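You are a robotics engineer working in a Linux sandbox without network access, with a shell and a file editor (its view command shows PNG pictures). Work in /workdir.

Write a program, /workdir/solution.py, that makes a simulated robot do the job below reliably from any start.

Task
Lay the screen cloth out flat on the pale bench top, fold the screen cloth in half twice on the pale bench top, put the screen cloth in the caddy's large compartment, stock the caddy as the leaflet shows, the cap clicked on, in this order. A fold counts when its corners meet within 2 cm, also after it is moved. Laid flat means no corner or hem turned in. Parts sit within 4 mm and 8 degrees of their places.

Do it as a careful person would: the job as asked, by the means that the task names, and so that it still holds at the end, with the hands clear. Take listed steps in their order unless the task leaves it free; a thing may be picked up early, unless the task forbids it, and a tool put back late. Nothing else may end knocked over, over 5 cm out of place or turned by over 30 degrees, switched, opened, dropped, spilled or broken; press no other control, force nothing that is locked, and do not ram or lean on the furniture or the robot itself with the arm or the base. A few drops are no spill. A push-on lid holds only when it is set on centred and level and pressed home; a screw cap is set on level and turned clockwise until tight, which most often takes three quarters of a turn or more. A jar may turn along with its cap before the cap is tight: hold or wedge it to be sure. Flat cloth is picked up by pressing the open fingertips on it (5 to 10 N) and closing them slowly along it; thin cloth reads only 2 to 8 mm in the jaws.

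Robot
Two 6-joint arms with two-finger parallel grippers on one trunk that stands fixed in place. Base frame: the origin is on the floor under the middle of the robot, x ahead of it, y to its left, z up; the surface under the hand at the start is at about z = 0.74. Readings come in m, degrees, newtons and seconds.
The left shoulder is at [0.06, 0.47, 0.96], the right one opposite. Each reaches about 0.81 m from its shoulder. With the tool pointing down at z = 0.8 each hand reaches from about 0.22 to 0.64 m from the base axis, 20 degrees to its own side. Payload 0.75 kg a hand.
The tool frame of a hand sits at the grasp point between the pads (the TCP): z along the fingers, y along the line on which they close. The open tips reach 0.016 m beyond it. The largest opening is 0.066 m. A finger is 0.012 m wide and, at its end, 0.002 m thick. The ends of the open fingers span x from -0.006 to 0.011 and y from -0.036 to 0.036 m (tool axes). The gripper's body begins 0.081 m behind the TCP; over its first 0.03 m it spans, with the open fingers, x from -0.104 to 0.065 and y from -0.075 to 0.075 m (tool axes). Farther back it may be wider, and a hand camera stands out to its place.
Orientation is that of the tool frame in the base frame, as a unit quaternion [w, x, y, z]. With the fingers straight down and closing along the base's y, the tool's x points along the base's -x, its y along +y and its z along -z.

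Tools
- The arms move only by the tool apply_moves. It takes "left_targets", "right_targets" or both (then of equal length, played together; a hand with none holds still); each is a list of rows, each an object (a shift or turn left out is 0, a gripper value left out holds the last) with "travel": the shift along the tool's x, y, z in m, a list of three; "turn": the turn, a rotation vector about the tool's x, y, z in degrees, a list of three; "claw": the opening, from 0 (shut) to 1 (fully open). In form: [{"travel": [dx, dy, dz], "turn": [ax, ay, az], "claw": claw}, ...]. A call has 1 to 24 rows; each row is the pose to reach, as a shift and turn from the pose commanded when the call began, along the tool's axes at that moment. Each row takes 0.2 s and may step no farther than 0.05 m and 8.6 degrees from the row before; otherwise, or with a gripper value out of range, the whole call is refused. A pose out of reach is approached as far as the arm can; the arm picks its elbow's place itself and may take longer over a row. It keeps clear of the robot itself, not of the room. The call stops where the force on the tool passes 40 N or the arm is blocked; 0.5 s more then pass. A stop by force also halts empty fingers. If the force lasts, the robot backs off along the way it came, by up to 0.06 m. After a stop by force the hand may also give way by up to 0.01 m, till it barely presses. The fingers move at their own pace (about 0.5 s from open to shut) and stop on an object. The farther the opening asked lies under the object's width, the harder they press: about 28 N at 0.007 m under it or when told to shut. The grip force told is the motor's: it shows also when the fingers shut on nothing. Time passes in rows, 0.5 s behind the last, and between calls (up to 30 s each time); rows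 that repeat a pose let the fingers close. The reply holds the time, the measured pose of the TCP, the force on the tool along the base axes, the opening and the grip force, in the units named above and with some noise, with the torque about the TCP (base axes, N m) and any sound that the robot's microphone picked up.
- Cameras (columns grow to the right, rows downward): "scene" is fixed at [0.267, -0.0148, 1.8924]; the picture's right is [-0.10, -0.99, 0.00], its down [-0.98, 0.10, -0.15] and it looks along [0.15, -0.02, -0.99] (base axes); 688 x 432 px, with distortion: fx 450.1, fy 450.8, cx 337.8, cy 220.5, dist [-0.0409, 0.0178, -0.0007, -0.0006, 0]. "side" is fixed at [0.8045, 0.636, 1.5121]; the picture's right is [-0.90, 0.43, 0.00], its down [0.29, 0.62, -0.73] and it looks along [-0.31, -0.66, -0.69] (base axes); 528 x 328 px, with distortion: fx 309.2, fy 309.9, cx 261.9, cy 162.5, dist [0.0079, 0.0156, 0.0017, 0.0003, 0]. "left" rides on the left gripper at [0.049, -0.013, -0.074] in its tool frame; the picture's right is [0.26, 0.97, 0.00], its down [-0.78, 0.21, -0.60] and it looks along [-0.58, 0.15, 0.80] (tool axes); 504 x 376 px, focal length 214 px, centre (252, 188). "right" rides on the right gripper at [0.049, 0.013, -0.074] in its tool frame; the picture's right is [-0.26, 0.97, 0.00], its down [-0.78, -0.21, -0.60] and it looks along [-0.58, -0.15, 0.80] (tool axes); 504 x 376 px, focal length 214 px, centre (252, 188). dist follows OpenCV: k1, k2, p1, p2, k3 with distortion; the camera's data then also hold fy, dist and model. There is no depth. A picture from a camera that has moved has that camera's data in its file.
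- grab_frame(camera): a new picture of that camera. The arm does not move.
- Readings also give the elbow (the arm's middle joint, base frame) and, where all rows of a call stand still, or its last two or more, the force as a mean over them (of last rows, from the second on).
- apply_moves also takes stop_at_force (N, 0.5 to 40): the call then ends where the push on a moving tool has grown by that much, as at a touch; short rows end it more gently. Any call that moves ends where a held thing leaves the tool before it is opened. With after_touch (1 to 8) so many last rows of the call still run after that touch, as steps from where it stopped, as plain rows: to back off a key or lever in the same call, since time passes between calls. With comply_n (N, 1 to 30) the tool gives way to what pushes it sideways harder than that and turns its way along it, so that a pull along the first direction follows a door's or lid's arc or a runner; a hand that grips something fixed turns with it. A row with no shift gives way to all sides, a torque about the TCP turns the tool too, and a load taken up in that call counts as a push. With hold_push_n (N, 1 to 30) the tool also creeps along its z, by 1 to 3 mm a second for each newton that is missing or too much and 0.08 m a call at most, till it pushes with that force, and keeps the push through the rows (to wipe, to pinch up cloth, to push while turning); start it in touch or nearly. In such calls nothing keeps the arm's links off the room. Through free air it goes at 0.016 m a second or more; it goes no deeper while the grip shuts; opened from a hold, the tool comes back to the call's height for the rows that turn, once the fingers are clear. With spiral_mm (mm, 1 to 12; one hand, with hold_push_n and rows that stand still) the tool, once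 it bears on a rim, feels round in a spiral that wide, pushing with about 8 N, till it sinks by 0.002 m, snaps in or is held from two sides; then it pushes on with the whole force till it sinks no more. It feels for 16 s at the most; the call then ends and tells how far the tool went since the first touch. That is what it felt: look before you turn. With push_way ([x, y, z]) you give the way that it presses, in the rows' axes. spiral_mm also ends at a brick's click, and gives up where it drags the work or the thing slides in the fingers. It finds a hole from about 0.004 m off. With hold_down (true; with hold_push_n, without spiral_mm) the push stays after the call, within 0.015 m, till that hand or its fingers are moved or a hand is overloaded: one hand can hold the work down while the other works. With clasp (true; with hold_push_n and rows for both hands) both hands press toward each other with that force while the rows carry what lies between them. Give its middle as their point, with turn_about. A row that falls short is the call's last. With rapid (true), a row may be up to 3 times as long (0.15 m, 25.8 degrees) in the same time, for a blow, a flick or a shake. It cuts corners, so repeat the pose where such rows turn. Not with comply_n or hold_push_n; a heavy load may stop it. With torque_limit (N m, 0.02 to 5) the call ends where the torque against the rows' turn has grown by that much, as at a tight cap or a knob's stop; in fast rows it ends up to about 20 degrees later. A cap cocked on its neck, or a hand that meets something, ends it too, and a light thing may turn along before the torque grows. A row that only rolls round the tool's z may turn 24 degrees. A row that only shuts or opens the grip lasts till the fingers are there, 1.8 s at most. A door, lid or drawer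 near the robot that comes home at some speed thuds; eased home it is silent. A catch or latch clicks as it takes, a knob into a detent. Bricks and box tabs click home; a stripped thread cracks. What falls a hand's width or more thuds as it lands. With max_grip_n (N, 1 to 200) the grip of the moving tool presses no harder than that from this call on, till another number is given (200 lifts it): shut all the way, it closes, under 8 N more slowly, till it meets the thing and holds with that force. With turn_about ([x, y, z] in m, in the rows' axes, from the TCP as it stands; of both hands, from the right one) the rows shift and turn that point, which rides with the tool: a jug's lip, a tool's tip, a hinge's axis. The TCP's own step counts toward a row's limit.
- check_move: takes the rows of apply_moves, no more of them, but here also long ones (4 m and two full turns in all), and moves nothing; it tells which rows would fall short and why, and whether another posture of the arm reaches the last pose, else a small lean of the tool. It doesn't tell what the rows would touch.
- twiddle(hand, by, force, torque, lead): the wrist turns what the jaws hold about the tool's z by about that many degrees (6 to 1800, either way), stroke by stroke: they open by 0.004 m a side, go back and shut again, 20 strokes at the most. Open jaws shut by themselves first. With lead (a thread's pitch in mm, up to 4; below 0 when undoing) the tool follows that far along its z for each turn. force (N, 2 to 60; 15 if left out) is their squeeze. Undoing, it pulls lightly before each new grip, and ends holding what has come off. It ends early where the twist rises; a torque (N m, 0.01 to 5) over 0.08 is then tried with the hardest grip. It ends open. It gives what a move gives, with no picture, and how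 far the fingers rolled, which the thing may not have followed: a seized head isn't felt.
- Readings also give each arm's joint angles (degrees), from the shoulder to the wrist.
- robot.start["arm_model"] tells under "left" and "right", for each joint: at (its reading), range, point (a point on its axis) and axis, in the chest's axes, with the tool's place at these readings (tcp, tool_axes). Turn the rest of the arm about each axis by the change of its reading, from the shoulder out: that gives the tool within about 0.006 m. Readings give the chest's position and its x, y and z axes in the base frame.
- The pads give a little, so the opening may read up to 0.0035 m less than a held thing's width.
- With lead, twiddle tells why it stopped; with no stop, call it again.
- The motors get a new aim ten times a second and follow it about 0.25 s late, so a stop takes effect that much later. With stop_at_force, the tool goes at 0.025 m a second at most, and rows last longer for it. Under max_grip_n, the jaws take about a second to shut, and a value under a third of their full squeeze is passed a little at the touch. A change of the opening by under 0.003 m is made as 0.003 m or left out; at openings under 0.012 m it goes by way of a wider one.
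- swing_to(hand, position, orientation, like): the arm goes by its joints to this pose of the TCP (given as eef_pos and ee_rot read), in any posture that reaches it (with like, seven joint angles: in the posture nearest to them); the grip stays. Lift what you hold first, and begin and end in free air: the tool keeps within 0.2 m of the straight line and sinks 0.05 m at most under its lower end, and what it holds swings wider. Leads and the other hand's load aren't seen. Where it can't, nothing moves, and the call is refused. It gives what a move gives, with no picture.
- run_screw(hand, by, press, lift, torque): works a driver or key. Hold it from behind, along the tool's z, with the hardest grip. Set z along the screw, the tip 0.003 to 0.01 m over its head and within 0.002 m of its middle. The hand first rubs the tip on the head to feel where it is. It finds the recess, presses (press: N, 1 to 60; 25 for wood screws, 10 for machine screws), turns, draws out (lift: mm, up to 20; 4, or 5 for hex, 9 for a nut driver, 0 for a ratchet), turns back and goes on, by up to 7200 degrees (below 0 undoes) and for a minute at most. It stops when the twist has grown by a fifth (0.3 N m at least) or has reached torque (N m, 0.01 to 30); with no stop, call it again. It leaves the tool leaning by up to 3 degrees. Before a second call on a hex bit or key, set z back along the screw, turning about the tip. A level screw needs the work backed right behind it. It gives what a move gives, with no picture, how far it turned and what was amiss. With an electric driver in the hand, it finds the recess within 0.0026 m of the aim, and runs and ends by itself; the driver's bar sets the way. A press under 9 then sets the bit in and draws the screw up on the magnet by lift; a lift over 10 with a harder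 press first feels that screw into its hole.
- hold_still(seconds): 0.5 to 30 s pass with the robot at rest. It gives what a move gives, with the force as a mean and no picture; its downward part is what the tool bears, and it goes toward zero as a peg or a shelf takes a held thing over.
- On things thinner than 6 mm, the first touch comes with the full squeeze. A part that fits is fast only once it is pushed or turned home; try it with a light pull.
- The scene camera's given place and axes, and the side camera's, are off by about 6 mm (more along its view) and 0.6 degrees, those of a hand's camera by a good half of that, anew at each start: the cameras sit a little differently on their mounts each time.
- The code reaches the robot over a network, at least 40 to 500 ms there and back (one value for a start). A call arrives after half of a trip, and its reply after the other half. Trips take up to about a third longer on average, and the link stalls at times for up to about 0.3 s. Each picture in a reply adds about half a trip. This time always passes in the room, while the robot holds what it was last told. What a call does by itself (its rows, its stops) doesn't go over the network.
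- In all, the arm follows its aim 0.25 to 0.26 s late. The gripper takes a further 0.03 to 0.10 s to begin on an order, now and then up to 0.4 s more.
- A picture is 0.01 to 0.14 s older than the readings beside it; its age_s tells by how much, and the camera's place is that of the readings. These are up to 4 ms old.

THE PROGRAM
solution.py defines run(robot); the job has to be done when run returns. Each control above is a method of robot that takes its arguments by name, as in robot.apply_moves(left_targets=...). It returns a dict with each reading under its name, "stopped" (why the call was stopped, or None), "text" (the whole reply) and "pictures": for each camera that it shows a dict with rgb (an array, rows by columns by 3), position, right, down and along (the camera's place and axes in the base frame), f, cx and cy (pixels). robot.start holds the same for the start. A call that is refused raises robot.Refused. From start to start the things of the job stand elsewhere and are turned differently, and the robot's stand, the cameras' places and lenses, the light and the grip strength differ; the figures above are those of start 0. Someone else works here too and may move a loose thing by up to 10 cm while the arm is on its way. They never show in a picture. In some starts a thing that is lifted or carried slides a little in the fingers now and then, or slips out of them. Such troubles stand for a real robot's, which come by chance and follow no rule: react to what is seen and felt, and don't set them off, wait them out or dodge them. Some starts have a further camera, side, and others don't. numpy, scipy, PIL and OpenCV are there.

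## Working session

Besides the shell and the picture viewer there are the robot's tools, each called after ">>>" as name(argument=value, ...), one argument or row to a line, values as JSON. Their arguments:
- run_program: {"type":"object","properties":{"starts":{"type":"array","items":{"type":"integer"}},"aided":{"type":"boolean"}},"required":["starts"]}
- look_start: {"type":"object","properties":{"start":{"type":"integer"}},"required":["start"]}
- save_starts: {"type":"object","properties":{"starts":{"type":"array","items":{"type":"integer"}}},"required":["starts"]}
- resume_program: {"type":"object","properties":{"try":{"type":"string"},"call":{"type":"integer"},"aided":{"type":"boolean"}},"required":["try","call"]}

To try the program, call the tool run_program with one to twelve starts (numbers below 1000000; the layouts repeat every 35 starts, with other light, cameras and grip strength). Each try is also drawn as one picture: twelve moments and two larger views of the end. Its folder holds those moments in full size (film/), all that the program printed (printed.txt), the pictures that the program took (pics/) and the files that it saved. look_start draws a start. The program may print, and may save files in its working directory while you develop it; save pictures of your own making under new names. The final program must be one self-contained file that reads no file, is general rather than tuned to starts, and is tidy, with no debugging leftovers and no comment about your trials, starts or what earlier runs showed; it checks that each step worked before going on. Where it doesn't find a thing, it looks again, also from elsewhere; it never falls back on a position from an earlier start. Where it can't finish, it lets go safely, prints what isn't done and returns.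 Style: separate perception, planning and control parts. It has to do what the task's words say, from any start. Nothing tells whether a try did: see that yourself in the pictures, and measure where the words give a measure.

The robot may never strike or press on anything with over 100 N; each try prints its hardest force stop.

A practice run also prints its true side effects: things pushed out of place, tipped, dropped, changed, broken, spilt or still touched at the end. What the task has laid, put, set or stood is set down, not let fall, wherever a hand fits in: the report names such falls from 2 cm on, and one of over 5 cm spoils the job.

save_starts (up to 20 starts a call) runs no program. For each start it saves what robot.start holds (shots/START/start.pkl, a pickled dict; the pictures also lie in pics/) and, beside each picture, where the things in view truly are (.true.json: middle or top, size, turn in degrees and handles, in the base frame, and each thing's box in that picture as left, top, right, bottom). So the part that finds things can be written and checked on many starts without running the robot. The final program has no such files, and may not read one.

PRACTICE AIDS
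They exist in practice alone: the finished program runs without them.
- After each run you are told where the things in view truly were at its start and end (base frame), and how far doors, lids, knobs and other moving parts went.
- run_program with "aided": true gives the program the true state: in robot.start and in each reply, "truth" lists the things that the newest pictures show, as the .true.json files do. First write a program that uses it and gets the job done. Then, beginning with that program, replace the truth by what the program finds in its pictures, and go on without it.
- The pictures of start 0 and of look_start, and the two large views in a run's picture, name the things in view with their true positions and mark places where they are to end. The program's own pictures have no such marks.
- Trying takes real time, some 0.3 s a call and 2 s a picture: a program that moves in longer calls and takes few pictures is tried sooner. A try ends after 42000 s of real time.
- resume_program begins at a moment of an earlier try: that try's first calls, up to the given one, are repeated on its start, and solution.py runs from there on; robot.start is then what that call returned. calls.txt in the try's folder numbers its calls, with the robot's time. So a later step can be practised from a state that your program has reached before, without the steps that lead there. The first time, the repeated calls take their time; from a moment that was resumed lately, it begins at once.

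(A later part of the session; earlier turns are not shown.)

```bash
cd /workdir; cat src/22_cloth_view.py src/33_plan_cloth.py
```

```text
# ======================================================================================
# Perception: the cloth's outline
# ======================================================================================

CLOTH_SIDE = 0.294
CLOTH_Z = BENCH_Z + 0.002
CURL, TUCK = 0.004, 0.02          # the leeway for a corner that curls, and for one that is turned in


def yellowness(view):
    """How much less blue than the bench top each warm pixel is: 0 on the wood, up to 0.6 on the cloth."""
    if "yellow" not in view.cache:
        tint = tints(view)
        warm = (tint[..., 0] > -0.16) & (tint[..., 0] < 0.24) & (tint[..., 2] > -1.3)
        view.cache["yellow"] = (1 - np.exp(-tint[..., 1])) * warm
    return view.cache["yellow"]


def cloth_mask(view, grid, z=CLOTH_Z):
    """The cloth on a map. Its sheen makes some folds pale, so the border is set by the yellow next to it."""
    yellow = remap(yellowness(view), grid.pixels(view, z))
    pixel = (view.pose.place[2] - z) / view.focal[0] / grid.cell
    rough = yellow > 0.13
    mask = shrink(rough, 2.2 * pixel) | (rough & (yellow > 0.5 * cv2.dilate(yellow, disc(2.5 * pixel))))
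    return grow(shrink(mask, 0.002 / grid.cell), 0.002 / grid.cell), yellow


def polygon_area(points):
    x, y = points.T
    return 0.5 * float(x @ np.roll(y, -1) - y @ np.roll(x, -1))


def resampled(ring, step):
    """Evenly spaced points along a closed line."""
    ring = np.vstack([ring, ring[:1]])
    way = np.r_[0, np.cumsum(length(np.diff(ring, axis=0)))]
    marks = np.linspace(0, way[-1], max(int(way[-1] / step), 8), endpoint=False)
    return np.stack([np.interp(marks, way, ring[:, k]) for k in range(2)], -1)


def crossing(*lines):
    """Where the straight lines through two sets of points meet."""
    normals = np.array([np.linalg.svd(points - points.mean(0))[2][1] for points in lines])
    return np.linalg.lstsq(normals, [normal @ points.mean(0) for normal, points in zip(normals, lines)], rcond=None)[0]


class Outline:
    """The cloth's outline on the bench, anticlockwise."""
    STEP = 0.002

    def __init__(self, points):
        self.points = resampled(points if polygon_area(points) > 0 else points[::-1], self.STEP)
        self.area = polygon_area(self.points)
        self.share = self.area / CLOTH_SIDE ** 2
        moments = cv2.moments(self.points.astype(np.float32) * 1000)
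        self.middle = np.array([moments["m10"], moments["m01"]]) / moments["m00"] / 1000

    def along(self, index, way):
        """The point so far along the outline from the point with that index."""
        return self.points[(index + int(round(way / self.STEP))) % len(self.points)]

    def depth(self, points):
        """How far inside the outline each point lies; negative outside."""
        ring = (self.points * 1000).astype(np.float32)
        return np.array([cv2.pointPolygonTest(ring, (float(x), float(y)), True)
                         for x, y in np.atleast_2d(points)[:, :2] * 1000]) / 1000

    def angles(self, span):
        """The inner angle at each point, between the points span before and behind it."""
        index = np.arange(len(self.points))
        back, ahead = self.along(index, -span) - self.points, self.along(index, span) - self.points
        return np.degrees(np.arctan2(ahead[:, 0] * back[:, 1] - ahead[:, 1] * back[:, 0], (back * ahead).sum(1))) % 360

    def tips(self, span=0.03, widest=135):
        """The indices of the outline's sharp points, sharpest first."""
        angles, reach = self.angles(span), int(span / self.STEP)
        around_each = np.min([np.roll(angles, shift) for shift in range(-reach, reach + 1)], axis=0)
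        return sorted(np.flatnonzero((angles <= around_each) & (angles < widest)), key=lambda i: angles[i])

    def outward(self, index, span=0.03):
        """The direction in which the outline points at a tip, or faces on an edge."""
        chord = unit(self.points[index] - self.along(index, -span)) + unit(self.along(index, span) - self.points[index])
        return unit([chord[1], -chord[0]])

    def bulge(self, first, second):
        """How far the outline strays from the straight line between two of its points, on the straighter side."""
        low, high = sorted((first, second))
        along = unit(self.points[high] - self.points[low])
        off = abs((self.points - self.points[low]) @ [-along[1], along[0]])
        return float(min(off[low:high + 1].max(), np.r_[off[high:], off[:low + 1]].max()))

    def corners(self):
        """The indices of the four points that lie farthest into the corners of the smallest box round the outline."""
        angle = cv2.minAreaRect(self.points.astype(np.float32) * 1000)[2]
        return [int((self.points @ direction(angle + 45 + 90 * k)).argmax()) for k in range(4)]

    def box(self):
        """The width and the length of the smallest box round the outline."""
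        return np.sort(cv2.minAreaRect(self.points.astype(np.float32) * 1000)[1]) / 1000

    def spread(self, way):
        """How widely the outline is spread in a direction."""
        return float(np.std(self.points @ way))

    def stretch(self, index, first, last):
        """The points from so far to so far along the outline from the point with that index."""
        return self.points[(index + np.arange(int(first / self.STEP), int(last / self.STEP) + 1)) % len(self.points)]

    def full_corner(self, index, near=0.035, far=0.09):
        """Where the straight stretches of outline before and behind a corner would meet."""
        return crossing(self.stretch(index, -far, -near), self.stretch(index, near, far))

    def frame(self):
        """The corners of the four straight lines through the middles of the sides."""
        corners, count = self.corners(), len(self.points)
        spans = [(after - index) % count * self.STEP for index, after in zip(corners, np.roll(corners, -1))]
        sides = [self.stretch(index, 0.17 * span, 0.83 * span) for index, span in zip(corners, spans)]
        return np.array([crossing(sides[k - 1], sides[k]) for k in range(4)])

    def weave(self):
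        """The ends of five lines from side to side, in each of the two directions of the weave."""
        frame, lines = self.frame(), []
        for a, b, c, d in (frame, np.roll(frame, 1, 0)):
            for ends in np.linspace([a, d], [b, c], 11)[1::2]:
                lines.append(ends + self.depth(ends)[:, None] * unit(ends - ends[::-1]))
        return np.reshape(lines, (2, 5, 2, 2))

    def side_facing(self, way):
        """The middle of the side that faces a direction, and the way in from there."""
        frame = self.frame()
        sides = [((frame[k] + frame[k - 1]) / 2, direction(heading(frame[k] - frame[k - 1]) + 90)) for k in range(4)]
        return min(sides, key=lambda side: side[1] @ way)

    def full_corners(self):
        return np.array([self.full_corner(index) for index in self.corners()])

    def corner_towards(self, way):
        """The corner that lies farthest in a direction, and by how much the cloth falls short of it."""
        corner = max(self.full_corners(), key=lambda corner: corner @ way)
        return corner, -self.depth(corner)[0]

    def sides(self):
        """The lengths of the sides between those corners, and how far the outline strays from each."""
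        corners = self.corners()
        pairs = list(zip(corners, corners[1:] + corners[:1]))
        return np.array([(length(self.points[a] - self.points[b]), self.bulge(a, b)) for a, b in pairs]).T


def lies_flat(cloth, leeway=0.0):
    """Whether the outline is that of the whole square, with all its hems out and its corners short by the leeway at most."""
    corners = cloth.full_corners()
    return (cloth.share > 0.93 and length(corners - np.roll(corners, 1, 0)).min() > CLOTH_SIDE - 0.017
            and cloth.depth(corners).min() > -0.0085 - leeway and cloth.sides()[1].max() < 0.012 + leeway)


def lies_folded(cloth, folds, leeway=0.0):
    """Whether the outline is that of the square folded in half so often; a layer that is out of line widens or skews it."""
    size, corners = np.array([CLOTH_SIDE / 2, CLOTH_SIDE / folds]), cloth.full_corners()
    sides = np.sort(length(corners - np.roll(corners, 1, 0))) - np.repeat(size, 2)
    diagonal = length(corners[:2] - corners[2:]).max() - length(size)
    most = (0.009, 0.0085)[folds - 1] + leeway
    return (-0.014 - leeway < sides.min() and sides.max() < most and -0.004 - leeway < diagonal < most - 0.0005
            and cloth.depth(corners).min() > -most - 0.0025 and abs(cloth.share * 2 ** folds - 1) < 0.076 / folds + 8 * leeway)


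def see_cloth(view, floor_at, z=CLOTH_Z):
    """The outline of the largest yellow patch on the bench, or None."""
    grid = Grid(np.array([0.1, -0.75]), np.array([0.9, 0.65]), 0.001)
    mask, yellow = cloth_mask(view, grid, z)
    patches = [patch for patch in blobs(mask, smallest=6000)
               if np.percentile(yellow[patch], 90) > 0.25 and (floor_at(grid.xy[patch]) > 0).mean() > 0.6]
    if not patches:
        return None
    ring = max(cv2.findContours(patches[0].astype(np.uint8), cv2.RETR_EXTERNAL, cv2.CHAIN_APPROX_NONE)[0], key=len)
    return Outline(grid.place(ring[:, 0, ::-1].astype(float)))


def slant(camera, place, way):
    """How far a camera's line of sight to a place on the cloth runs towards a heading for each metre that it falls."""
    return (place - camera[:2]) @ direction(way) / (camera[2] - CLOTH_Z)


def corner_rise(views, corner, way):
    """How far a corner stands above the bench: the more aslant of two views shows it jutting out farther towards a heading.
    Also whether it stands up with its tip; one that curls under looks blunt."""
    along, across = np.mgrid[-0.04:0.05:0.0005, -0.036:0.036:0.001]
    places = at_height(corner + np.dstack([along, across]) @ rot_z(way)[:2, :2].T, CLOTH_Z)
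    cloths = [blobs((sample(yellowness(view), view.project(places)) > 0.15) | (along < -0.035))[0] for view in views]
    edges = np.where(cloths, along, along[0]).max(1)
    juts = edges.max(1)
    slants = [slant(view.pose.place, corner + jut * direction(way), way) for view, jut in zip(views, juts)]
    beside = edges[1].take(edges[1].argmax() + np.array([-16, 16]), mode="clip")
    return 0.003 + (juts[1] - juts[0]) / (slants[1] - slants[0]), beside.max() < juts[1] - 0.011


# ======================================================================================
# Planning: spreading the cloth
# ======================================================================================

DEEP_INSET, DEEP_OPENING = 0.052, 0.045       # of pinches that leave the hem beyond them flat
HEM_GAP = CLOTH_SIDE - 0.024      # between two pinches at the ends of a hem
TOWARDS = {180 + turn: (turn / 25) ** 2 for turn in range(-40, 41, 10)}
AWAY = {turn: (turn / 25) ** 2 for turn in range(-40, 41, 10)}


def tip_spot(cloth, tip, ridge, slack, inset):
    return Spot(cloth.points[tip] - inset * cloth.outward(tip), ridge, slack)


def hem_spots(cloth, tips, deeper):
    """Spots by two tips. At a square corner the pinch lies close to the side, clear of the hem between them."""
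    ends = cloth.points[list(tips)]
    full = np.array([cloth.full_corner(tip) for tip in tips])
    ends = np.where(length(full - ends)[:, None] < 0.009, (full + ends) / 2, ends)
    along = unit(ends[1] - ends[0])
    inward = np.array([-along[1], along[0]]) * np.sign(np.cross(np.r_[along, 0], np.r_[cloth.middle - ends[0], 0])[2])
    spots = []
    for tip, end, way in zip(tips, ends, (along, -along)):
        spot = tip_spot(cloth, tip, heading(along), 75, 0.027 + deeper)
        square = end + (0.013 + deeper / 3) * way + (0.023 + deeper) * inward
        spots.append(replace(spot, place=square) if cloth.depth(square)[0] > 0.009 else spot)
    return spots


def tip_doubt(cloth, tip):
    """What speaks against a tip of the outline being one of the cloth's corners."""
    near, far = cloth.angles(0.018)[tip], cloth.angles(0.045)[tip]
    return (max(near - 105, 0) / 18) ** 2 + (max(far - 100, 0) / 22) ** 2


def tip_pairs(cloth, last_held):
    """Pairs of tips with what speaks against them: the ends of a hem are best, opposite corners next."""
    pairs = []
    for tips in itertools.combinations(cloth.tips()[:8], 2):
        ends = cloth.points[list(tips)]
        span = length(ends[1] - ends[0])
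        hem = ((span - 0.287) / (0.022 if span > 0.287 else 0.04)) ** 2 + min((cloth.bulge(*tips) / 0.025) ** 2, 2.5)
        diagonal = 3.5 + ((span - 0.4) / 0.07) ** 2 + 10 * (cloth.share > 0.62)
        held = (cdist(ends, last_held) < 0.06).any(1).sum()
        pairs.append((min(hem, diagonal) + sum(tip_doubt(cloth, tip) for tip in tips) + (0, 0.5, 8)[held], tips))
    return sorted(pairs, key=lambda pair: pair[0])


def plan_two_hands(errors, bench, last_held, deeper):
    """The best two pinches for stretching the cloth; or None. Deeper inside a corner they take its upper layer only."""
    cloth, solids = bench.cloth, bench.solids()
    best = (7.0 if cloth.share < 0.35 else 10.0 if cloth.share < 0.62 else 14.0, None)
    for cost, tips in tip_pairs(cloth, last_held):
        for order in (tips, tips[::-1]) if cost < best[0] else ():
            for grips in itertools.islice(pinch_pairs(errors, hem_spots(cloth, order, deeper), solids), 6):
                total = cost + 0.3 * sum(grip.cost for grip in grips.values())
                if total < best[0] and paths_clear(raising_bar(errors, bench, grips)[0], solids):
                    best = total, grips
    log('pairs', [(round(float(c), 1), mm(cloth.points[t[0]]), mm(cloth.points[t[1]])) for c, t in tip_pairs(cloth, last_held)[:3]], 'best %.1f' % best[0])  #D
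    return best[1]


def raising_bar(errors, bench, grips):
    """Paths that lift the cloth by two pinches and bring it before the robot, and the bar's key there."""
    key, twists = bar_between(grips, 0.035)
    top = np.array([bench.corner[0] / 2 + 0.31, bench.work_area().middle[1] / 2 + 0.05, BENCH_Z + 0.34, -90, key[4]])
    halfway = np.r_[0.6 * key[:2] + 0.2 * (bench.cloth.middle + top[:2]), BENCH_Z + 0.2, key[3:]]
    return bar_paths(errors, [key, halfway, top], twists), top


def plan_bar_lay(errors, bench, key, twists, trail, tilts=(0, 0)):
    """Paths that take a cloth that hangs from two hands down to the bench, and their heading; None if there are none."""
    best = np.inf, None
    for cost, end, way in trail.sites(bench, SIDES, key[4])[:30]:
        keys = trail.keys(end, way, wrap(way, 180) - 90, key[4])
        over = np.r_[keys[0, :2], max(keys[0, 2], min(key[2], keys[0, 2] + 0.03)), keys[0, 3:]]
        last = bar_paths(errors, keys[[-1, -1]], twists, tilts) if cost < best[0] else None
        cost += sum((path[-1].axes[2, 1] / 0.08) ** 2 for path in last.values()) if last else np.inf
        if cost < best[0] and paths_clear(paths := bar_paths(errors, [key, over, *keys], twists, tilts), bench.solids()):
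            best = cost, (paths, way)
            log('site', mm(end), way, 'cost %.1f' % cost)  #D
    return best[1]


def whole_hems(cloth, last_held):
    """The ends of the stretches of outline that look like whole hems, with what speaks against each; best first."""
    if cloth.share > 0.7:
        frame = cloth.frame()
        hems = [(frame[[k - 1, k]], 0.0) for k in range(4)]
    else:
        hems = [(cloth.points[list(tips)], 1 + sum(tip_doubt(cloth, tip) for tip in tips))
                for tips in itertools.combinations(cloth.tips()[:8], 2)]
    rated = []
    for ends, doubt in hems:
        doubt += ((length(ends[1] - ends[0]) - 0.29) / 0.015) ** 2 + ((np.minimum(cloth.depth(ends), 0) / 0.02) ** 2).sum()
        doubt += (abs(cloth.depth(np.linspace(*ends, 9)[2:-2])).max() / 0.012) ** 2
        rated.append((doubt + 3.0 * (cdist(ends, last_held) < 0.09).any(1).all(), ends))
    return sorted(rated, key=lambda hem: hem[0])


def deep_spots(cloth, ends, tries):
    """Spots by the two sides, so far inside a hem that a flap of cloth is left beyond the fingers."""
    along = unit(ends[1] - ends[0])
    inward = unit(cloth.middle - ends[0] - along * (along @ (cloth.middle - ends[0])))
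    spots = []
    for end, way in zip(ends, (along, -along)):
        places = end + (DEEP_INSET + 0.003 * tries) * inward + np.arange(-0.02, 0.06, 0.002)[:, None] * way
        inside = np.min([cloth.depth(places + off * inward) for off in (-0.02, 0, 0.02)], axis=0) > 0.015 + 0.004 * tries
        spots += [Spot(place, heading(along), 15, DEEP_OPENING) for place in places[inside][:1]]
    return spots


def plan_deep_hold(errors, bench, last_held, tries):
    """Pinches well inside a hem that lies out whole; or None."""
    best, solids = (5.0, None), bench.solids()
    for doubt, ends in whole_hems(bench.cloth, last_held):
        spots = deep_spots(bench.cloth, ends, tries) if doubt < best[0] else []
        for order in (spots, spots[::-1]) if len(spots) == 2 else ():
            for grips in itertools.islice(pinch_pairs(errors, order, solids), 6):
                cost = doubt + 0.5 * sum(grip.cost for grip in grips.values())
                if cost < best[0] and paths_clear(raising_bar(errors, bench, grips)[0], solids):
                    best = cost, grips
    log('hems', [(round(float(c), 1), mm(e.mean(0))) for c, e in whole_hems(bench.cloth, last_held)[:4]], 'best %.1f' % best[0])  #D
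    return best[1]


def presses_at(errors, bench, rim, inward, shift):
    """The ways for shut fingers to press on the cloth just inside a point of its rim and shift it, best first."""
    places = rim + np.arange(0.02, 0.1, 0.004)[:, None] * inward
    found, solids = [], bench.solids()
    for place in places[bench.cloth.depth(places) > 0.017][:7:3]:
        for turn in (0, -40, 40, -80, 80) if len(found) < 3 else ():
            yaw = heading(place - SHOULDER[errors.side][:2]) + turn
            tilt = max(level_tilt(errors.side, at_height(at, BENCH_Z - 0.005), yaw) for at in (place, place + shift))
            options = (Pinch(place, yaw, tilt + more, 0.0, ((tilt + more) / 30) ** 2 + (length(place - rim) / 0.04) ** 2 + (turn / 200) ** 2)
                       for more in (0, 15, -15))
            found += itertools.islice((press for press in options if press.possible(errors, solids)
                                       and replace(press, place=place + shift).possible(errors, solids)), 1)
    return sorted(found, key=lambda press: press.cost)


def plan_draw(errors, bench, options):
    """The best of some options (cost, two points of the rim, the ways in from them, their shifts): its points,
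    and the hands' presses and shifts; or None."""
    best = np.inf, None
    for (cost, *ends), order in itertools.product(sorted(options, key=lambda option: option[0]), (1, -1)):
        ways = [presses_at(errors[side], bench, *end) if cost < best[0] else [] for side, *end in zip(SIDES[::order], *ends)]
        for pair in itertools.product(*ways):
            total, presses = cost + pair[0].cost + pair[1].cost, dict(zip(SIDES[::order], pair))
            if total < best[0] and both_fit(errors, presses):
                best = total, (ends[0], presses, dict(zip(SIDES[::order], ends[2])))
    return best[1]


def slack_lines(cloth):
    """Lines across the cloth that are too short, each with its lack. A pull along the weave cannot do harm,
    but a diagonal must not be drawn longer than the weave allows, or it rises in a ridge."""
    frame, weave = cloth.frame(), cloth.weave()
    spans = length(weave[:, :, 1] - weave[:, :, 0])
    diagonal = length(np.minimum(spans.max(1), CLOTH_SIDE - 0.002))
    lines = [(ends, CLOTH_SIDE - span) for ends, span in zip(weave.reshape(-1, 2, 2), spans.flat) if span < CLOTH_SIDE - 0.009]
    return lines + [(ends, min(lack, 0.06)) for ends in (frame[::2], frame[1::2]) if (lack := diagonal - length(ends[1] - ends[0])) > 0.006]


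def plan_pull(errors, bench, in_vain):
    """How to pull the cloth taut along a slack line, unless such a line has been pulled in vain; or None."""
    options = []
    for (ends, lack), share in itertools.product(slack_lines(bench.cloth), (0.5, 0.3, 0.7, 0.1, 0.9)):
        inward = unit(ends[::-1] - ends)
        shifts = -inward * (lack * np.array([[share], [1 - share]]) + 0.01)
        cramped = ((np.maximum(0.02 - room_at(bench, ends + shifts), 0) / 0.015) ** 2).sum()
        if all(abs(inward[0] @ unit(other[1] - other[0])) < 0.9 for other in in_vain):
            options.append((cramped + abs(share - 0.5) - lack / 0.008, ends, inward, shifts))
    log('slack', [(mm(e.mean(0)), round(float(heading(e[1] - e[0]))), round(1000 * l)) for e, l in slack_lines(bench.cloth)])  #D
    return plan_draw(errors, bench, options)


def pinning(grip, pin, outward, opening, lift):
    """The pose in which one fingertip is on the cloth at pin, and the other so far outwards and so high above it."""
    dip = np.degrees(np.arcsin(lift / opening))
    return replace(grip, place=pin + opening / 2 * outward).dipping(heading(-outward), dip).above(lift / 2)


def plan_stroke(errors, bench, corner):
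    """How to take the curl out of a corner. One finger pins the cloth; the other sweeps out over the corner, comes down
    on its tip, and arches it the other way and back. Give the hand, its first grip, and its poses and openings; or None."""
    outward, solids = unit(corner - bench.cloth.middle), bench.solids()
    width = np.clip(0.004 - 2 * bench.cloth.depth(corner)[0], 0.034, 0.058)
    pin, options = corner - (width + 0.006) * outward, []
    openings = np.r_[0.006 + (width - 0.006) * eased(9), [width] * 4, np.interp(range(1, 12), (0, 5, 6, 11), (width, 0.012, 0.012, width))]
    lifts = np.r_[np.minimum(0.2 * openings[:9], 0.0065), np.linspace(0.005, 0, 3), [0] * 12]
    for side in SIDES:
        for grip in pinches(errors[side], Spot(pin + width / 2 * outward, heading(outward) + 90, 15, width), solids):
            start = replace(grip, place=pin + 0.003 * outward, opening=0.006).dipping(heading(-outward), 11.5)
            if start.possible(errors[side], solids):
                options.append((side, start, [pinning(grip, pin, outward, *row) for row in zip(openings, lifts)], openings))
    return min(options, key=lambda option: option[1].cost, default=None)


def plan_peek(errors, bench, corner):
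    """How to bring a hand's camera low over the cloth, looking out across a corner: the hand, its heading,
    and its poses above and below; or None."""
    options = []
    for turn, side, height in itertools.product((0, -15, 15), SIDES, (0.065, 0.095)):
        yaw = heading(corner - bench.cloth.middle) + turn
        poses = hand_path(errors[side], [[*(corner - 0.085 * direction(yaw)), z, yaw, 32] for z in (SAFE_Z, BENCH_Z + height)])
        if poses and clearance(hand_balls(poses[1], FULL_OPENING), bench.solids()) > 0.005:
            twist = wrap(yaw - heading(corner - SHOULDER[side][:2]))
            cost = abs(slant(poses[1].point(CAMERA_PLACE[side]), corner, yaw) - 1.5) + abs(poses[1].axes[2, 1]) + abs(turn) / 50 + abs(twist) / 400
            options += [(cost, (side, yaw, *poses))] if cost < 1.2 else []
    return min(options, key=lambda option: option[0], default=(0, None))[1]


def plan_slide(errors, bench):
    """How to draw a flat cloth by its leading hem to where it has more room; or None."""
    frame, options = bench.cloth.frame(), []
    room = lambda shift: min(room_at(bench, bench.cloth.points + shift).min(), 0.015)
    for k, turn, way in itertools.product(range(4), (-45, 0, 45), (0.015, 0.03, 0.045)):
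        corners = frame[[k - 1, k]]
        ahead = direction(heading(corners.mean(0) - bench.cloth.middle) + turn)
        if room(way * ahead) > room(0) + 0.005:
            options.append(((0.015 - room(way * ahead)) / 0.002 + abs(turn) / 45 + way / 0.03,
                            corners, unit(bench.cloth.middle - corners), np.array([(way + 0.008) * ahead] * 2)))
    return plan_draw(errors, bench, options)


def sheet_shape(gap, hang, ahead=0.035):
    """The outline of a cloth that trails behind a bar: a triangle behind a long bar, else a rectangle."""
    half = gap / 2 + 0.012
    back = 0.03 if gap > 0.33 else half
    return [(ahead, half), (-hang, back), (-hang, -back), (ahead, -half)]


def on_floor(bench, spot):
    """The spot, raised if it lies in the caddy or on the tray."""
    return replace(spot, floor=BENCH_Z + 2 * LINING * (bench.floor_at(spot.place) > BENCH_Z))


def inner_spots(bench):
    """Spots well inside a cloth whose tips no hand can get at."""
    cloth = bench.cloth
    places = np.vstack([cloth.middle, (cloth.middle + cloth.points[::len(cloth.points) // 6]) / 2])
    return [on_floor(bench, Spot(place, 0, 90, 0.045)) for place in places[(cloth.depth(places) > 0.015) & (bench.floor_at(places) > 0)]]


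def plan_one_hand(errors, bench, last_held, tries):
    """A pinch at a tip, and a path that lets the cloth hang from it and lays it out as a strip; or None."""
    cloth, solids, options = bench.cloth, bench.solids(), []
    tips = cloth.tips(widest=170)
    for tip, side in itertools.product(tips[:8], SIDES):
        spot = on_floor(bench, tip_spot(cloth, tip, heading(cloth.outward(tip)), 60, 0.025 + 0.006 * min(tries, 3)))
        held_before = (length(last_held - spot.place) < 0.04).sum()
        merit = length(cloth.points[tip] - cloth.middle) / 0.05 - tip_doubt(cloth, tip) - 3 * held_before
        options += [(0.3 * grip.cost - merit, side, grip) for grip in pinches(errors[side], spot, solids)[:3]]
    for spot, side in itertools.product(inner_spots(bench) if not options else (), SIDES):
        options += [(grip.cost, side, grip) for grip in pinches(errors[side], spot, solids)[:1]]
    hang = 0.385
    for _, side, grip in sorted(options, key=lambda option: option[0]):
        trail = Trail(paying_out(hang, 0.012), [(0.02, 0), (-0.25, 0.07), (-hang, 0), (-0.25, -0.07)],
                      {-MIRROR[side] * way: ((way - 70) / 25) ** 2 for way in range(30, 101, 10)})
        for _, end, way in trail.sites(bench, [side])[:12]:
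            top = at_height(cloth.middle, BENCH_Z + hang + 0.13)
            yaw = heading(end - SHOULDER[side][:2]) if abs(wrap(grip.yaw - heading(top - SHOULDER[side]))) < 100 else grip.yaw
            keys = trail.keys(end, way, yaw, 0)
            rising = [grip.key(0.035), grip.key(0.09), [*(grip.place + top[:2]) / 2, BENCH_Z + 0.2, grip.yaw, 0], [*top, yaw, 0],
                      [*(keys[0, :2] + top[:2]) / 2, top[2] - 0.02, yaw, 0]]
            paths = {side: hand_path(errors[side], filled_in([*rising, *keys]))}
            if paths_clear(paths, solids):
                log('strip', side, mm(grip.place), round(grip.yaw), grip.tilt, mm(end), way)  #D
                return {side: grip}, paths
    return None
```

```bash
cd /workdir; cat src/34_plan_folds.py src/51_cloth_skills.py
```

```text
# ======================================================================================
# Planning: folding the cloth and taking it to the caddy
#
# For each fold both hands lift the cloth by the ends of the line on which it is to
# fold, so that the halves hang side by side, and lay it down trailing.
# ======================================================================================

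FOLD_HANG, SPINE_HANG = 0.129, 0.126          # how far the cloth hangs below the fingertips in the first and the second fold
FOLD_OFFSET = 0.0015                          # of the grips from the middle: the half that comes to lie below falls short
RIDGE_LIFT = 0.015                            # how high the doubled cloth is drawn, so that it rises in a ridge,
RIDGE_DRAWS = (0.035, 0.026)                  # and how far
RIDGE_SPAN = 0.115                            # between the hands on that ridge
DOUBLED_SHAPE = [(0.045, 0.12), (0.02, 0.147), (-0.135, 0.147), (-0.135, -0.147), (0.02, -0.147), (0.045, -0.12)]      # with room to draw it
SCOOP_WIDTHS = np.linspace(0.05, 0, 11)
# Stations of the hand that draws the folded cloth: how far to the left of the compartment's middle, how high, how far rolled
UP_TO_CADDY = [(0.23, 0.045, 45), (0.2, 0.013, 45)]
INTO_CADDY = [(0.11, 0.06, 45), (-0.03, 0.055, 45), (-0.058, 0.02, 32)]


def ways_about(best, ways):
    return {way: ((way - best) / 18) ** 2 for way in ways}


def drawing_out(hang):
    """Ways back from the end, and heights, along which a doubled cloth is drawn over the bench, taut, before it is lowered."""
    return [(hang + 0.095, hang + 0.012), (hang + 0.03, hang - 0.018), (0.088, hang - 0.034), (0.042, 0.058), (0.0, 0.012)]


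def slipped_out(pose):
    return pose.shifted(-0.05 * pose.axes[:, 2])


def tipping_over(path, way, angle):
    """The path with the hand tipping over towards the heading way as it sinks, so that the fold in its fingers lies down."""
    shares = [np.clip((BENCH_Z + 0.1 - pose.tip[2]) / 0.08, 0, 1) for pose in path]
    turn = np.radians(angle) * np.r_[direction(way + 90), 0]
    return [Pose.with_tip(pose.tip, turn_matrix(share * turn) @ pose.axes) for pose, share in zip(path, shares)]


def tipped_far(errors, paths, way, solids):
    """The paths with each hand tipping over as far as it can."""
    for side in SIDES[::-1]:
        for angle in range(45, 0, -5):
            option = {**paths, side: tipping_over(paths[side], way, angle)}
            whole = {hand: [*path, path[-1], slipped_out(path[-1])] for hand, path in option.items()}
            if all(reach_left(errors[side], pose) > 1 for pose in whole[side]) and paths_clear(whole, solids):
                paths = option
                log('tipped', side, angle)  #D
                break
    return paths


def plan_hang_and_lay(errors, bench, grips, lifted, trail, tilts=(0, 0)):
    """Paths that raise the cloth by two pinches, lifted so high already, and lay it down on a trail; and their heading."""
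    key, twists = bar_between(grips, lifted)
    top = np.r_[key[:2], BENCH_Z + trail.steps[0][1] + 0.033, key[3:]]
    rising = bar_paths(errors, [key, top], twists, tilts)
    if paths_clear(rising, bench.solids()) and (lay := plan_bar_lay(errors, bench, top, twists, trail, tilts)):
        laying = tipped_far(errors, *lay, bench.solids())
        return {side: rising[side] + laying[side] for side in SIDES}, lay[1]
    return None


def second_fold_strain(bench, ends, way):
    """What it costs the hands to get at the line of the second fold, if the first is laid down at these places."""
    left, right = (lean_to_reach(side, at_height(ends - back * direction(way), BENCH_Z)) for side, back in zip(SIDES, (0, 0.085)))
    room = np.min([solid.beside(ends + 0.09 * direction(way)) for solid in TRUNK + bench.standing()], axis=0)
    return sum(np.maximum(excess, 0) ** 2 for excess in ((left - 8) / 6, (right + 5) / 5, (0.11 - room) / 0.01))


def plan_first_fold(errors, bench):
    """Pinches at the two ends of a middle line of the flat cloth, paths that lay it down doubled, and their heading.
    It is laid aslant, so that both hands can get at the line of the second fold."""
    frame, options = bench.cloth.frame(), []
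    middles = (frame + np.roll(frame, 1, 0)) / 2
    for ends in middles[[[0, 2], [2, 0], [1, 3], [3, 1]]]:
        along = unit(ends[1] - ends[0])
        line = ends + FOLD_OFFSET * direction(heading(along) + 90)
        spots = [Spot(end + 0.014 * way, heading(along), 0, 0.04) for end, way in zip(line, (along, -along))]
        options += itertools.islice(pinch_pairs(errors, spots, bench.solids()), 4)
    trail = Trail(drawing_out(FOLD_HANG), DOUBLED_SHAPE, ways_about(145, range(130, 171, 8)), partial(second_fold_strain, bench))
    for grips in sorted(options, key=lambda grips: sum(grip.cost for grip in grips.values())):
        if lay := plan_hang_and_lay(errors, bench, grips, 0.035, trail):
            return grips, *lay
    return None


def beside_ridge(errors, grip):
    """From where the right hand comes to the ridge, past the left one."""
    return replace(grip, place=grip.place + 0.12 * direction(grip.yaw - 90)).hovering(errors)


def spine_grips(errors, bench, fold, inward):
    """The ways to take the line of the second fold, best first: the left hand's pinch by the first fold,
    and both hands' grips on the ridge that it has drawn. The hands lean apart to make room."""
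    yaw, solids = heading(inward), bench.solids()
    for draw, roll, tilt in itertools.product(RIDGE_DRAWS, (0, -10), (30, 35, 25, 40, 45)):
        first = Pinch(fold + 0.015 * inward + FOLD_OFFSET * direction(yaw + 90), yaw, tilt, 0.046)
        drawn = first.place - draw * inward
        grips = {"left": replace(first, place=drawn), "right": Pinch(drawn + RIDGE_SPAN * inward, yaw, tilt - 37, 0.04, roll=roll)}
        if (first.possible(errors["left"], solids) and all(grip.possible(errors[side], solids) for side, grip in grips.items())
                and transit({"left": grips["left"].above(RIDGE_LIFT), "right": stowed("right")},
                            {"right": beside_ridge(errors["right"], grips["right"])}, 0.25)):
            yield first, grips


def plan_second_fold(errors, bench):
    """The left hand's pinch, both hands' grips on the ridge, paths that lay the cloth down with its spine
    towards the caddy, and their heading."""
    near = bench.corner[0] + 0.18, max(bench.caddy.middle[1] + 0.29, -0.08)
    trail = Trail(drawing_out(SPINE_HANG), sheet_shape(0.125, 0.135), ways_about(-100, range(-131, -90, 8)),
                  lambda ends, _: (length(ends - near) / 0.08) ** 2)
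    for first, grips in spine_grips(errors, bench, *bench.cloth.side_facing(bench.fold_faces)):
        if lay := plan_hang_and_lay(errors, bench, grips, RIDGE_LIFT, trail, [grip.tilt for grip in grips.values()]):
            log('F2 plan', mm(first.place), round(first.yaw), [g.tilt for g in grips.values()], [mm(p[-1].tip[:2]) for p in lay[0].values()], lay[1])  #D
            return first, grips, *lay
    return None


def slanted(place, height, way, roll):
    """The key for a hand that draws the cloth towards the heading way, rolled so that its fingers point back along it."""
    return [*place, BENCH_Z + height, way + 90, 0, -roll]


def plan_spine_draw(errors, bench, stations, tries):
    """The poses in which the closing fingers take the middle of the spine, the lower one sliding under it, and a path
    that draws the cloth through the stations. It never hangs free, and the drag evens out its layers."""
    middle, inward = bench.cloth.side_facing(bench.fold_faces)
    spine, way, box = middle - bench.cloth.depth(middle)[0] * inward, heading(-inward), bench.compartment()
    for roll in (45, 40, 35, 30, 25):
        closing = [slanted(spine + (0.024 + 0.005 * min(tries, 2) - out) * inward, max(0.003 + up, 0.007), way, roll)
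                   for out, up in np.outer(SCOOP_WIDTHS / 2, direction(roll))]
        keys = [slanted(box.place((0, across)), height, box.yaw - 90, min(roll, most)) for across, height, most in stations]
        paths = [hand_path(errors, rows) for rows in (closing, filled_in([closing[-1], slanted(spine, 0.05, way, roll), *keys]))]
        if all(paths_clear({errors.side: path}, bench.solids(), 0.002) for path in paths):
            log('carry plan', mm(spine), round(way), roll)  #D
            return paths
    return None


def open_corner(bench):
    """Where the four corners of the twice folded cloth meet."""
    return bench.cloth.corner_towards(direction(heading(bench.fold_faces) + 135))[0]


# ======================================================================================
# Control: pinching, stretching and laying the cloth
# ======================================================================================

CLOTH_HELD = 0.0009               # shut fingers read less than this when they are empty
FOUR_LAYERS = 0.0024              # and more than this with the twice folded cloth between them
BUNCHED = 0.0062                  # more than this, and the layers do not lie side by side
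LET_GO = 0.032                    # at a smaller opening the cloth clings to the fingers


def follow(rig, paths, **options):
    """Follow paths with hands that hold the cloth."""
    stopped = rig.play(paths, **options)["stopped"]
    if stopped or any(rig.arms[side].width < CLOTH_HELD for side in paths):
        raise Mishap(f"the cloth is not in the fingers, or the hand was stopped: {stopped}")


def close_slowly(rig, grips, undo=False):
    """Shut the fingers, or open them again, over rows that all but stand still, so that they move at the rows' pace."""
    rows = max(8, round(max(grip.opening for grip in grips.values()) / 0.0055))
    rig.play({side: [rig.arms[side].goal.shifted(UP * 0.0002 * (row % 2)) for row in range(rows + 3)] for side in grips},
             {side: np.linspace(grip.opening, 0, rows + 1)[::-1 if undo else 1][1:] for side, grip in grips.items()})


def check_hold(rig, sides, least=CLOTH_HELD):
    log('hold', [rig.arms[side].width for side in sides])  #D
    if any(rig.arms[side].width < least for side in sides):
        raise Mishap("the fingers have not caught the cloth")


def bear_down(rig, sides, depth):
    """Press on the bench by aiming about so far below where it holds the fingertips up; less far where the arm is stiffer."""
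    give = {side: np.clip((length((rig.arms[side].goal.tip - SHOULDER[side])[:2]) / 0.58) ** 2, 0.55, 1.15) for side in sides}
    for _ in range(3):
        lacks = {side: depth * give[side] - rig.arms[side].held_up for side in sides}
        if max(lacks.values()) < 0.002:
            return
        if rig.play({side: [rig.arms[side].goal.shifted(-UP * lack * share) for share in (0.4, 0.8, 1, 1)] for side, lack in lacks.items()})["stopped"]:
            break
        log('bear', {s: (mm(a.pose.tip - a.goal.tip), mm(a.pose.tip[2] - BENCH_Z), a.force.round().tolist()) for s, a in rig.arms.items() if s in sides})  #D
    raise Mishap("the fingers do not bear on the bench as they should")


def lift_off(rig, sides, height=0.035):
    rig.glide({side: rig.arms[side].goal.shifted(UP * (height + rig.arms[side].held_up)) for side in sides}, 0.1)


def come_down(rig, grips, heights=(0.012, 0.007, 0.003, 0.001)):
    """Bring the hands over the places of some pinches, and down till they all but touch."""
    rig.stow(*(side for side in SIDES if side not in grips))
    rig.travel({side: grip.hovering(rig.arms[side].errors) for side, grip in grips.items()}, openings={side: grip.opening for side, grip in grips.items()})
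    stopped = rig.glide({side: grip.above(0.018) for side, grip in grips.items()}, 0.2, max_grip_n=200)["stopped"]
    if stopped or any(length(rig.arms[side].pose.tip - rig.arms[side].goal.tip) > 0.012 for side in grips):
        raise Mishap("a hand met something on its way to the cloth")
    rig.play({side: [grip.above(height) for height in heights] for side, grip in grips.items()})


def pinch(rig, grips, lift=0.035, least=CLOTH_HELD, most=FULL_OPENING):
    """Press the open fingertips on the cloth, close them slowly, and lift a little, if they have caught the right amount.
    A hand that has missed the cloth before may have touched it with one finger only: it is rolled a little, each way in turn."""
    come_down(rig, {side: replace(grip, roll=(0, 2.5, -2.5)[rig.arms[side].misses % 3]) for side, grip in grips.items()})
    bear_down(rig, grips, 0.009 + 0.004 * any(rig.arms[side].misses for side in grips))
    close_slowly(rig, grips)
    log('pinched', {side: (mm(grip.place), round(grip.yaw), grip.tilt, rig.arms[side].width, mm(rig.arms[side].pose.tip - grip.above(0).tip), round(float(rig.arms[side].force[2])), rig.arms[side].misses) for side, grip in grips.items()})  #D
    arms = [rig.arms[side] for side in grips]
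    for arm in arms:
        arm.misses = 0 if least <= arm.width <= most else arm.misses + 1
    if any(arm.misses for arm in arms):
        close_slowly(rig, grips, undo=True)
        lift_off(rig, grips)
        raise Mishap("the fingers have not caught the cloth")
    lift_off(rig, grips, lift)
    check_hold(rig, grips)


def take_ridge(rig, side, grip):
    """Close the fingers on the ridge that the other hand has drawn."""
    rig.travel({side: beside_ridge(rig.errors[side], grip)}, openings={side: grip.opening})
    rig.move(side, grip.above(0.06))
    film(rig, "ridge", [side, "side"])  #D
    rig.move(side, grip.above(0.01), speed=0.08)
    close_slowly(rig, {side: grip})
    if rig.arms[side].width > BUNCHED + 0.001:
        log('REGRIP', rig.arms[side].width)  #D
        close_slowly(rig, {side: grip}, undo=True)
        film(rig, "ridge", [side])  #D
        rig.move(side, grip.above(0.007), speed=0.08)
        close_slowly(rig, {side: grip})
    check_hold(rig, SIDES)


def scoop(rig, side, poses):
    """Take the folded cloth by its spine with a slanted hand, going through these poses as the fingers close."""
    rig.fetch(side, poses[0].shifted(UP * 0.14), SCOOP_WIDTHS[0])
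    rig.move(side, poses[0].shifted(UP * 0.017))
    rig.play({side: [poses[0].shifted(UP * height) for height in (0.009, 0.004, 0.001, 0)] + poses + poses[-1:] * 2},
             {side: np.r_[[SCOOP_WIDTHS[0]] * 4, SCOOP_WIDTHS]})
    arm = rig.arms[side]
    arm.misses = arm.misses + 1 if arm.width < FOUR_LAYERS else 0
    film(rig, "scoop", [side, "side"])  #D
    check_hold(rig, [side], FOUR_LAYERS)


def stretch(rig, key, twists):
    """Draw the hands apart till the cloth between them is taut; give the bar's key then."""
    gap = lambda: length(rig.arms["left"].pose.tip - rig.arms["right"].pose.tip)
    while key[4] < 0.42:
        wider = key + [0, 0, 0, 0, 0.014]
        paths = bar_paths(rig.errors, [key, wider], twists)
        if paths is None:
            break
        follow(rig, paths)
        key = wider
        if key[4] - gap() > 0.006:
            break
    log('taut', mm(gap()), mm(key[4]), [rig.arms[side].width for side in SIDES])  #D
    return np.r_[key[:4], gap() - 0.002]


def draw_along(rig, presses, shifts):
    """Press on the cloth at two places and shift them: apart, to take out the pleats between, or both the same way."""
    come_down(rig, presses)
    bear_down(rig, presses, 0.007)
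    goals = {side: rig.arms[side].goal for side in shifts}
    rig.play({side: straight(goal, goal.shifted(np.r_[shifts[side], 0]), count=12) for side, goal in goals.items()})
    log('swept', {s: (a.width, mm(a.goal.tip[:2]), mm(a.pose.tip - a.goal.tip), a.force.round().tolist()) for s, a in rig.arms.items()})  #D
    lift_off(rig, shifts)


def stroke(rig, side, start, poses, openings):
    come_down(rig, {side: start})
    bear_down(rig, [side], 0.007)
    sunk = rig.arms[side].goal.tip - start.above(0).tip
    rig.play({side: [pose.shifted(sunk) for pose in poses]}, {side: openings})
    film(rig, 'stroke', [side])  #D
    lift_off(rig, [side])


def release(rig, sides):
    """Let go of the cloth and lift the hands clear of it; give the places where they were."""
    places = np.array([rig.arms[side].pose.tip[:2] for side in sides])
    if any(rig.arms[side].opening < LET_GO for side in sides):
        rig.grip({side: LET_GO for side in sides}, rows=2)
    rig.glide({side: rig.arms[side].goal.shifted(UP * 0.05) for side in sides}, speed=0.12)
    return places


def slip_out(rig, sides):
    """Let go with slanted hands: draw the lower fingers out from under the cloth before lifting them."""
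    rig.grip({side: LET_GO for side in sides}, rows=2)
    rig.glide({side: slipped_out(rig.arms[side].goal) for side in sides}, speed=0.12)


def put_down_anyhow(rig, bench):
    """After a mishap, lower whatever of the cloth is still held on to the bench and let go."""
    for side in SIDES:
        if not rig.arms[side].in_step:
            rig.resume(side)
    held = [side for side in SIDES if rig.arms[side].opening < 0.01 and rig.arms[side].width > CLOTH_HELD]
    if len(held) == 1 and rig.arms[held[0]].pose.tip[2] > SAFE_Z:
        arm = rig.arms[held[0]]
        rig.stow(*(side for side in SIDES if side not in held))
        rig.travel({arm.side: over_work_area(arm.errors, bench, arm.pose.tip[2])})
        rig.move(arm.side, over_work_area(arm.errors, bench, BENCH_Z + 0.05))
    elif held:
        rig.glide({side: rig.arms[side].goal.shifted(UP * min(BENCH_Z + 0.05 - rig.arms[side].goal.tip[2], 0)) for side in held})
    rig.grip({side: 0.05 for side in SIDES}, rows=2)
```

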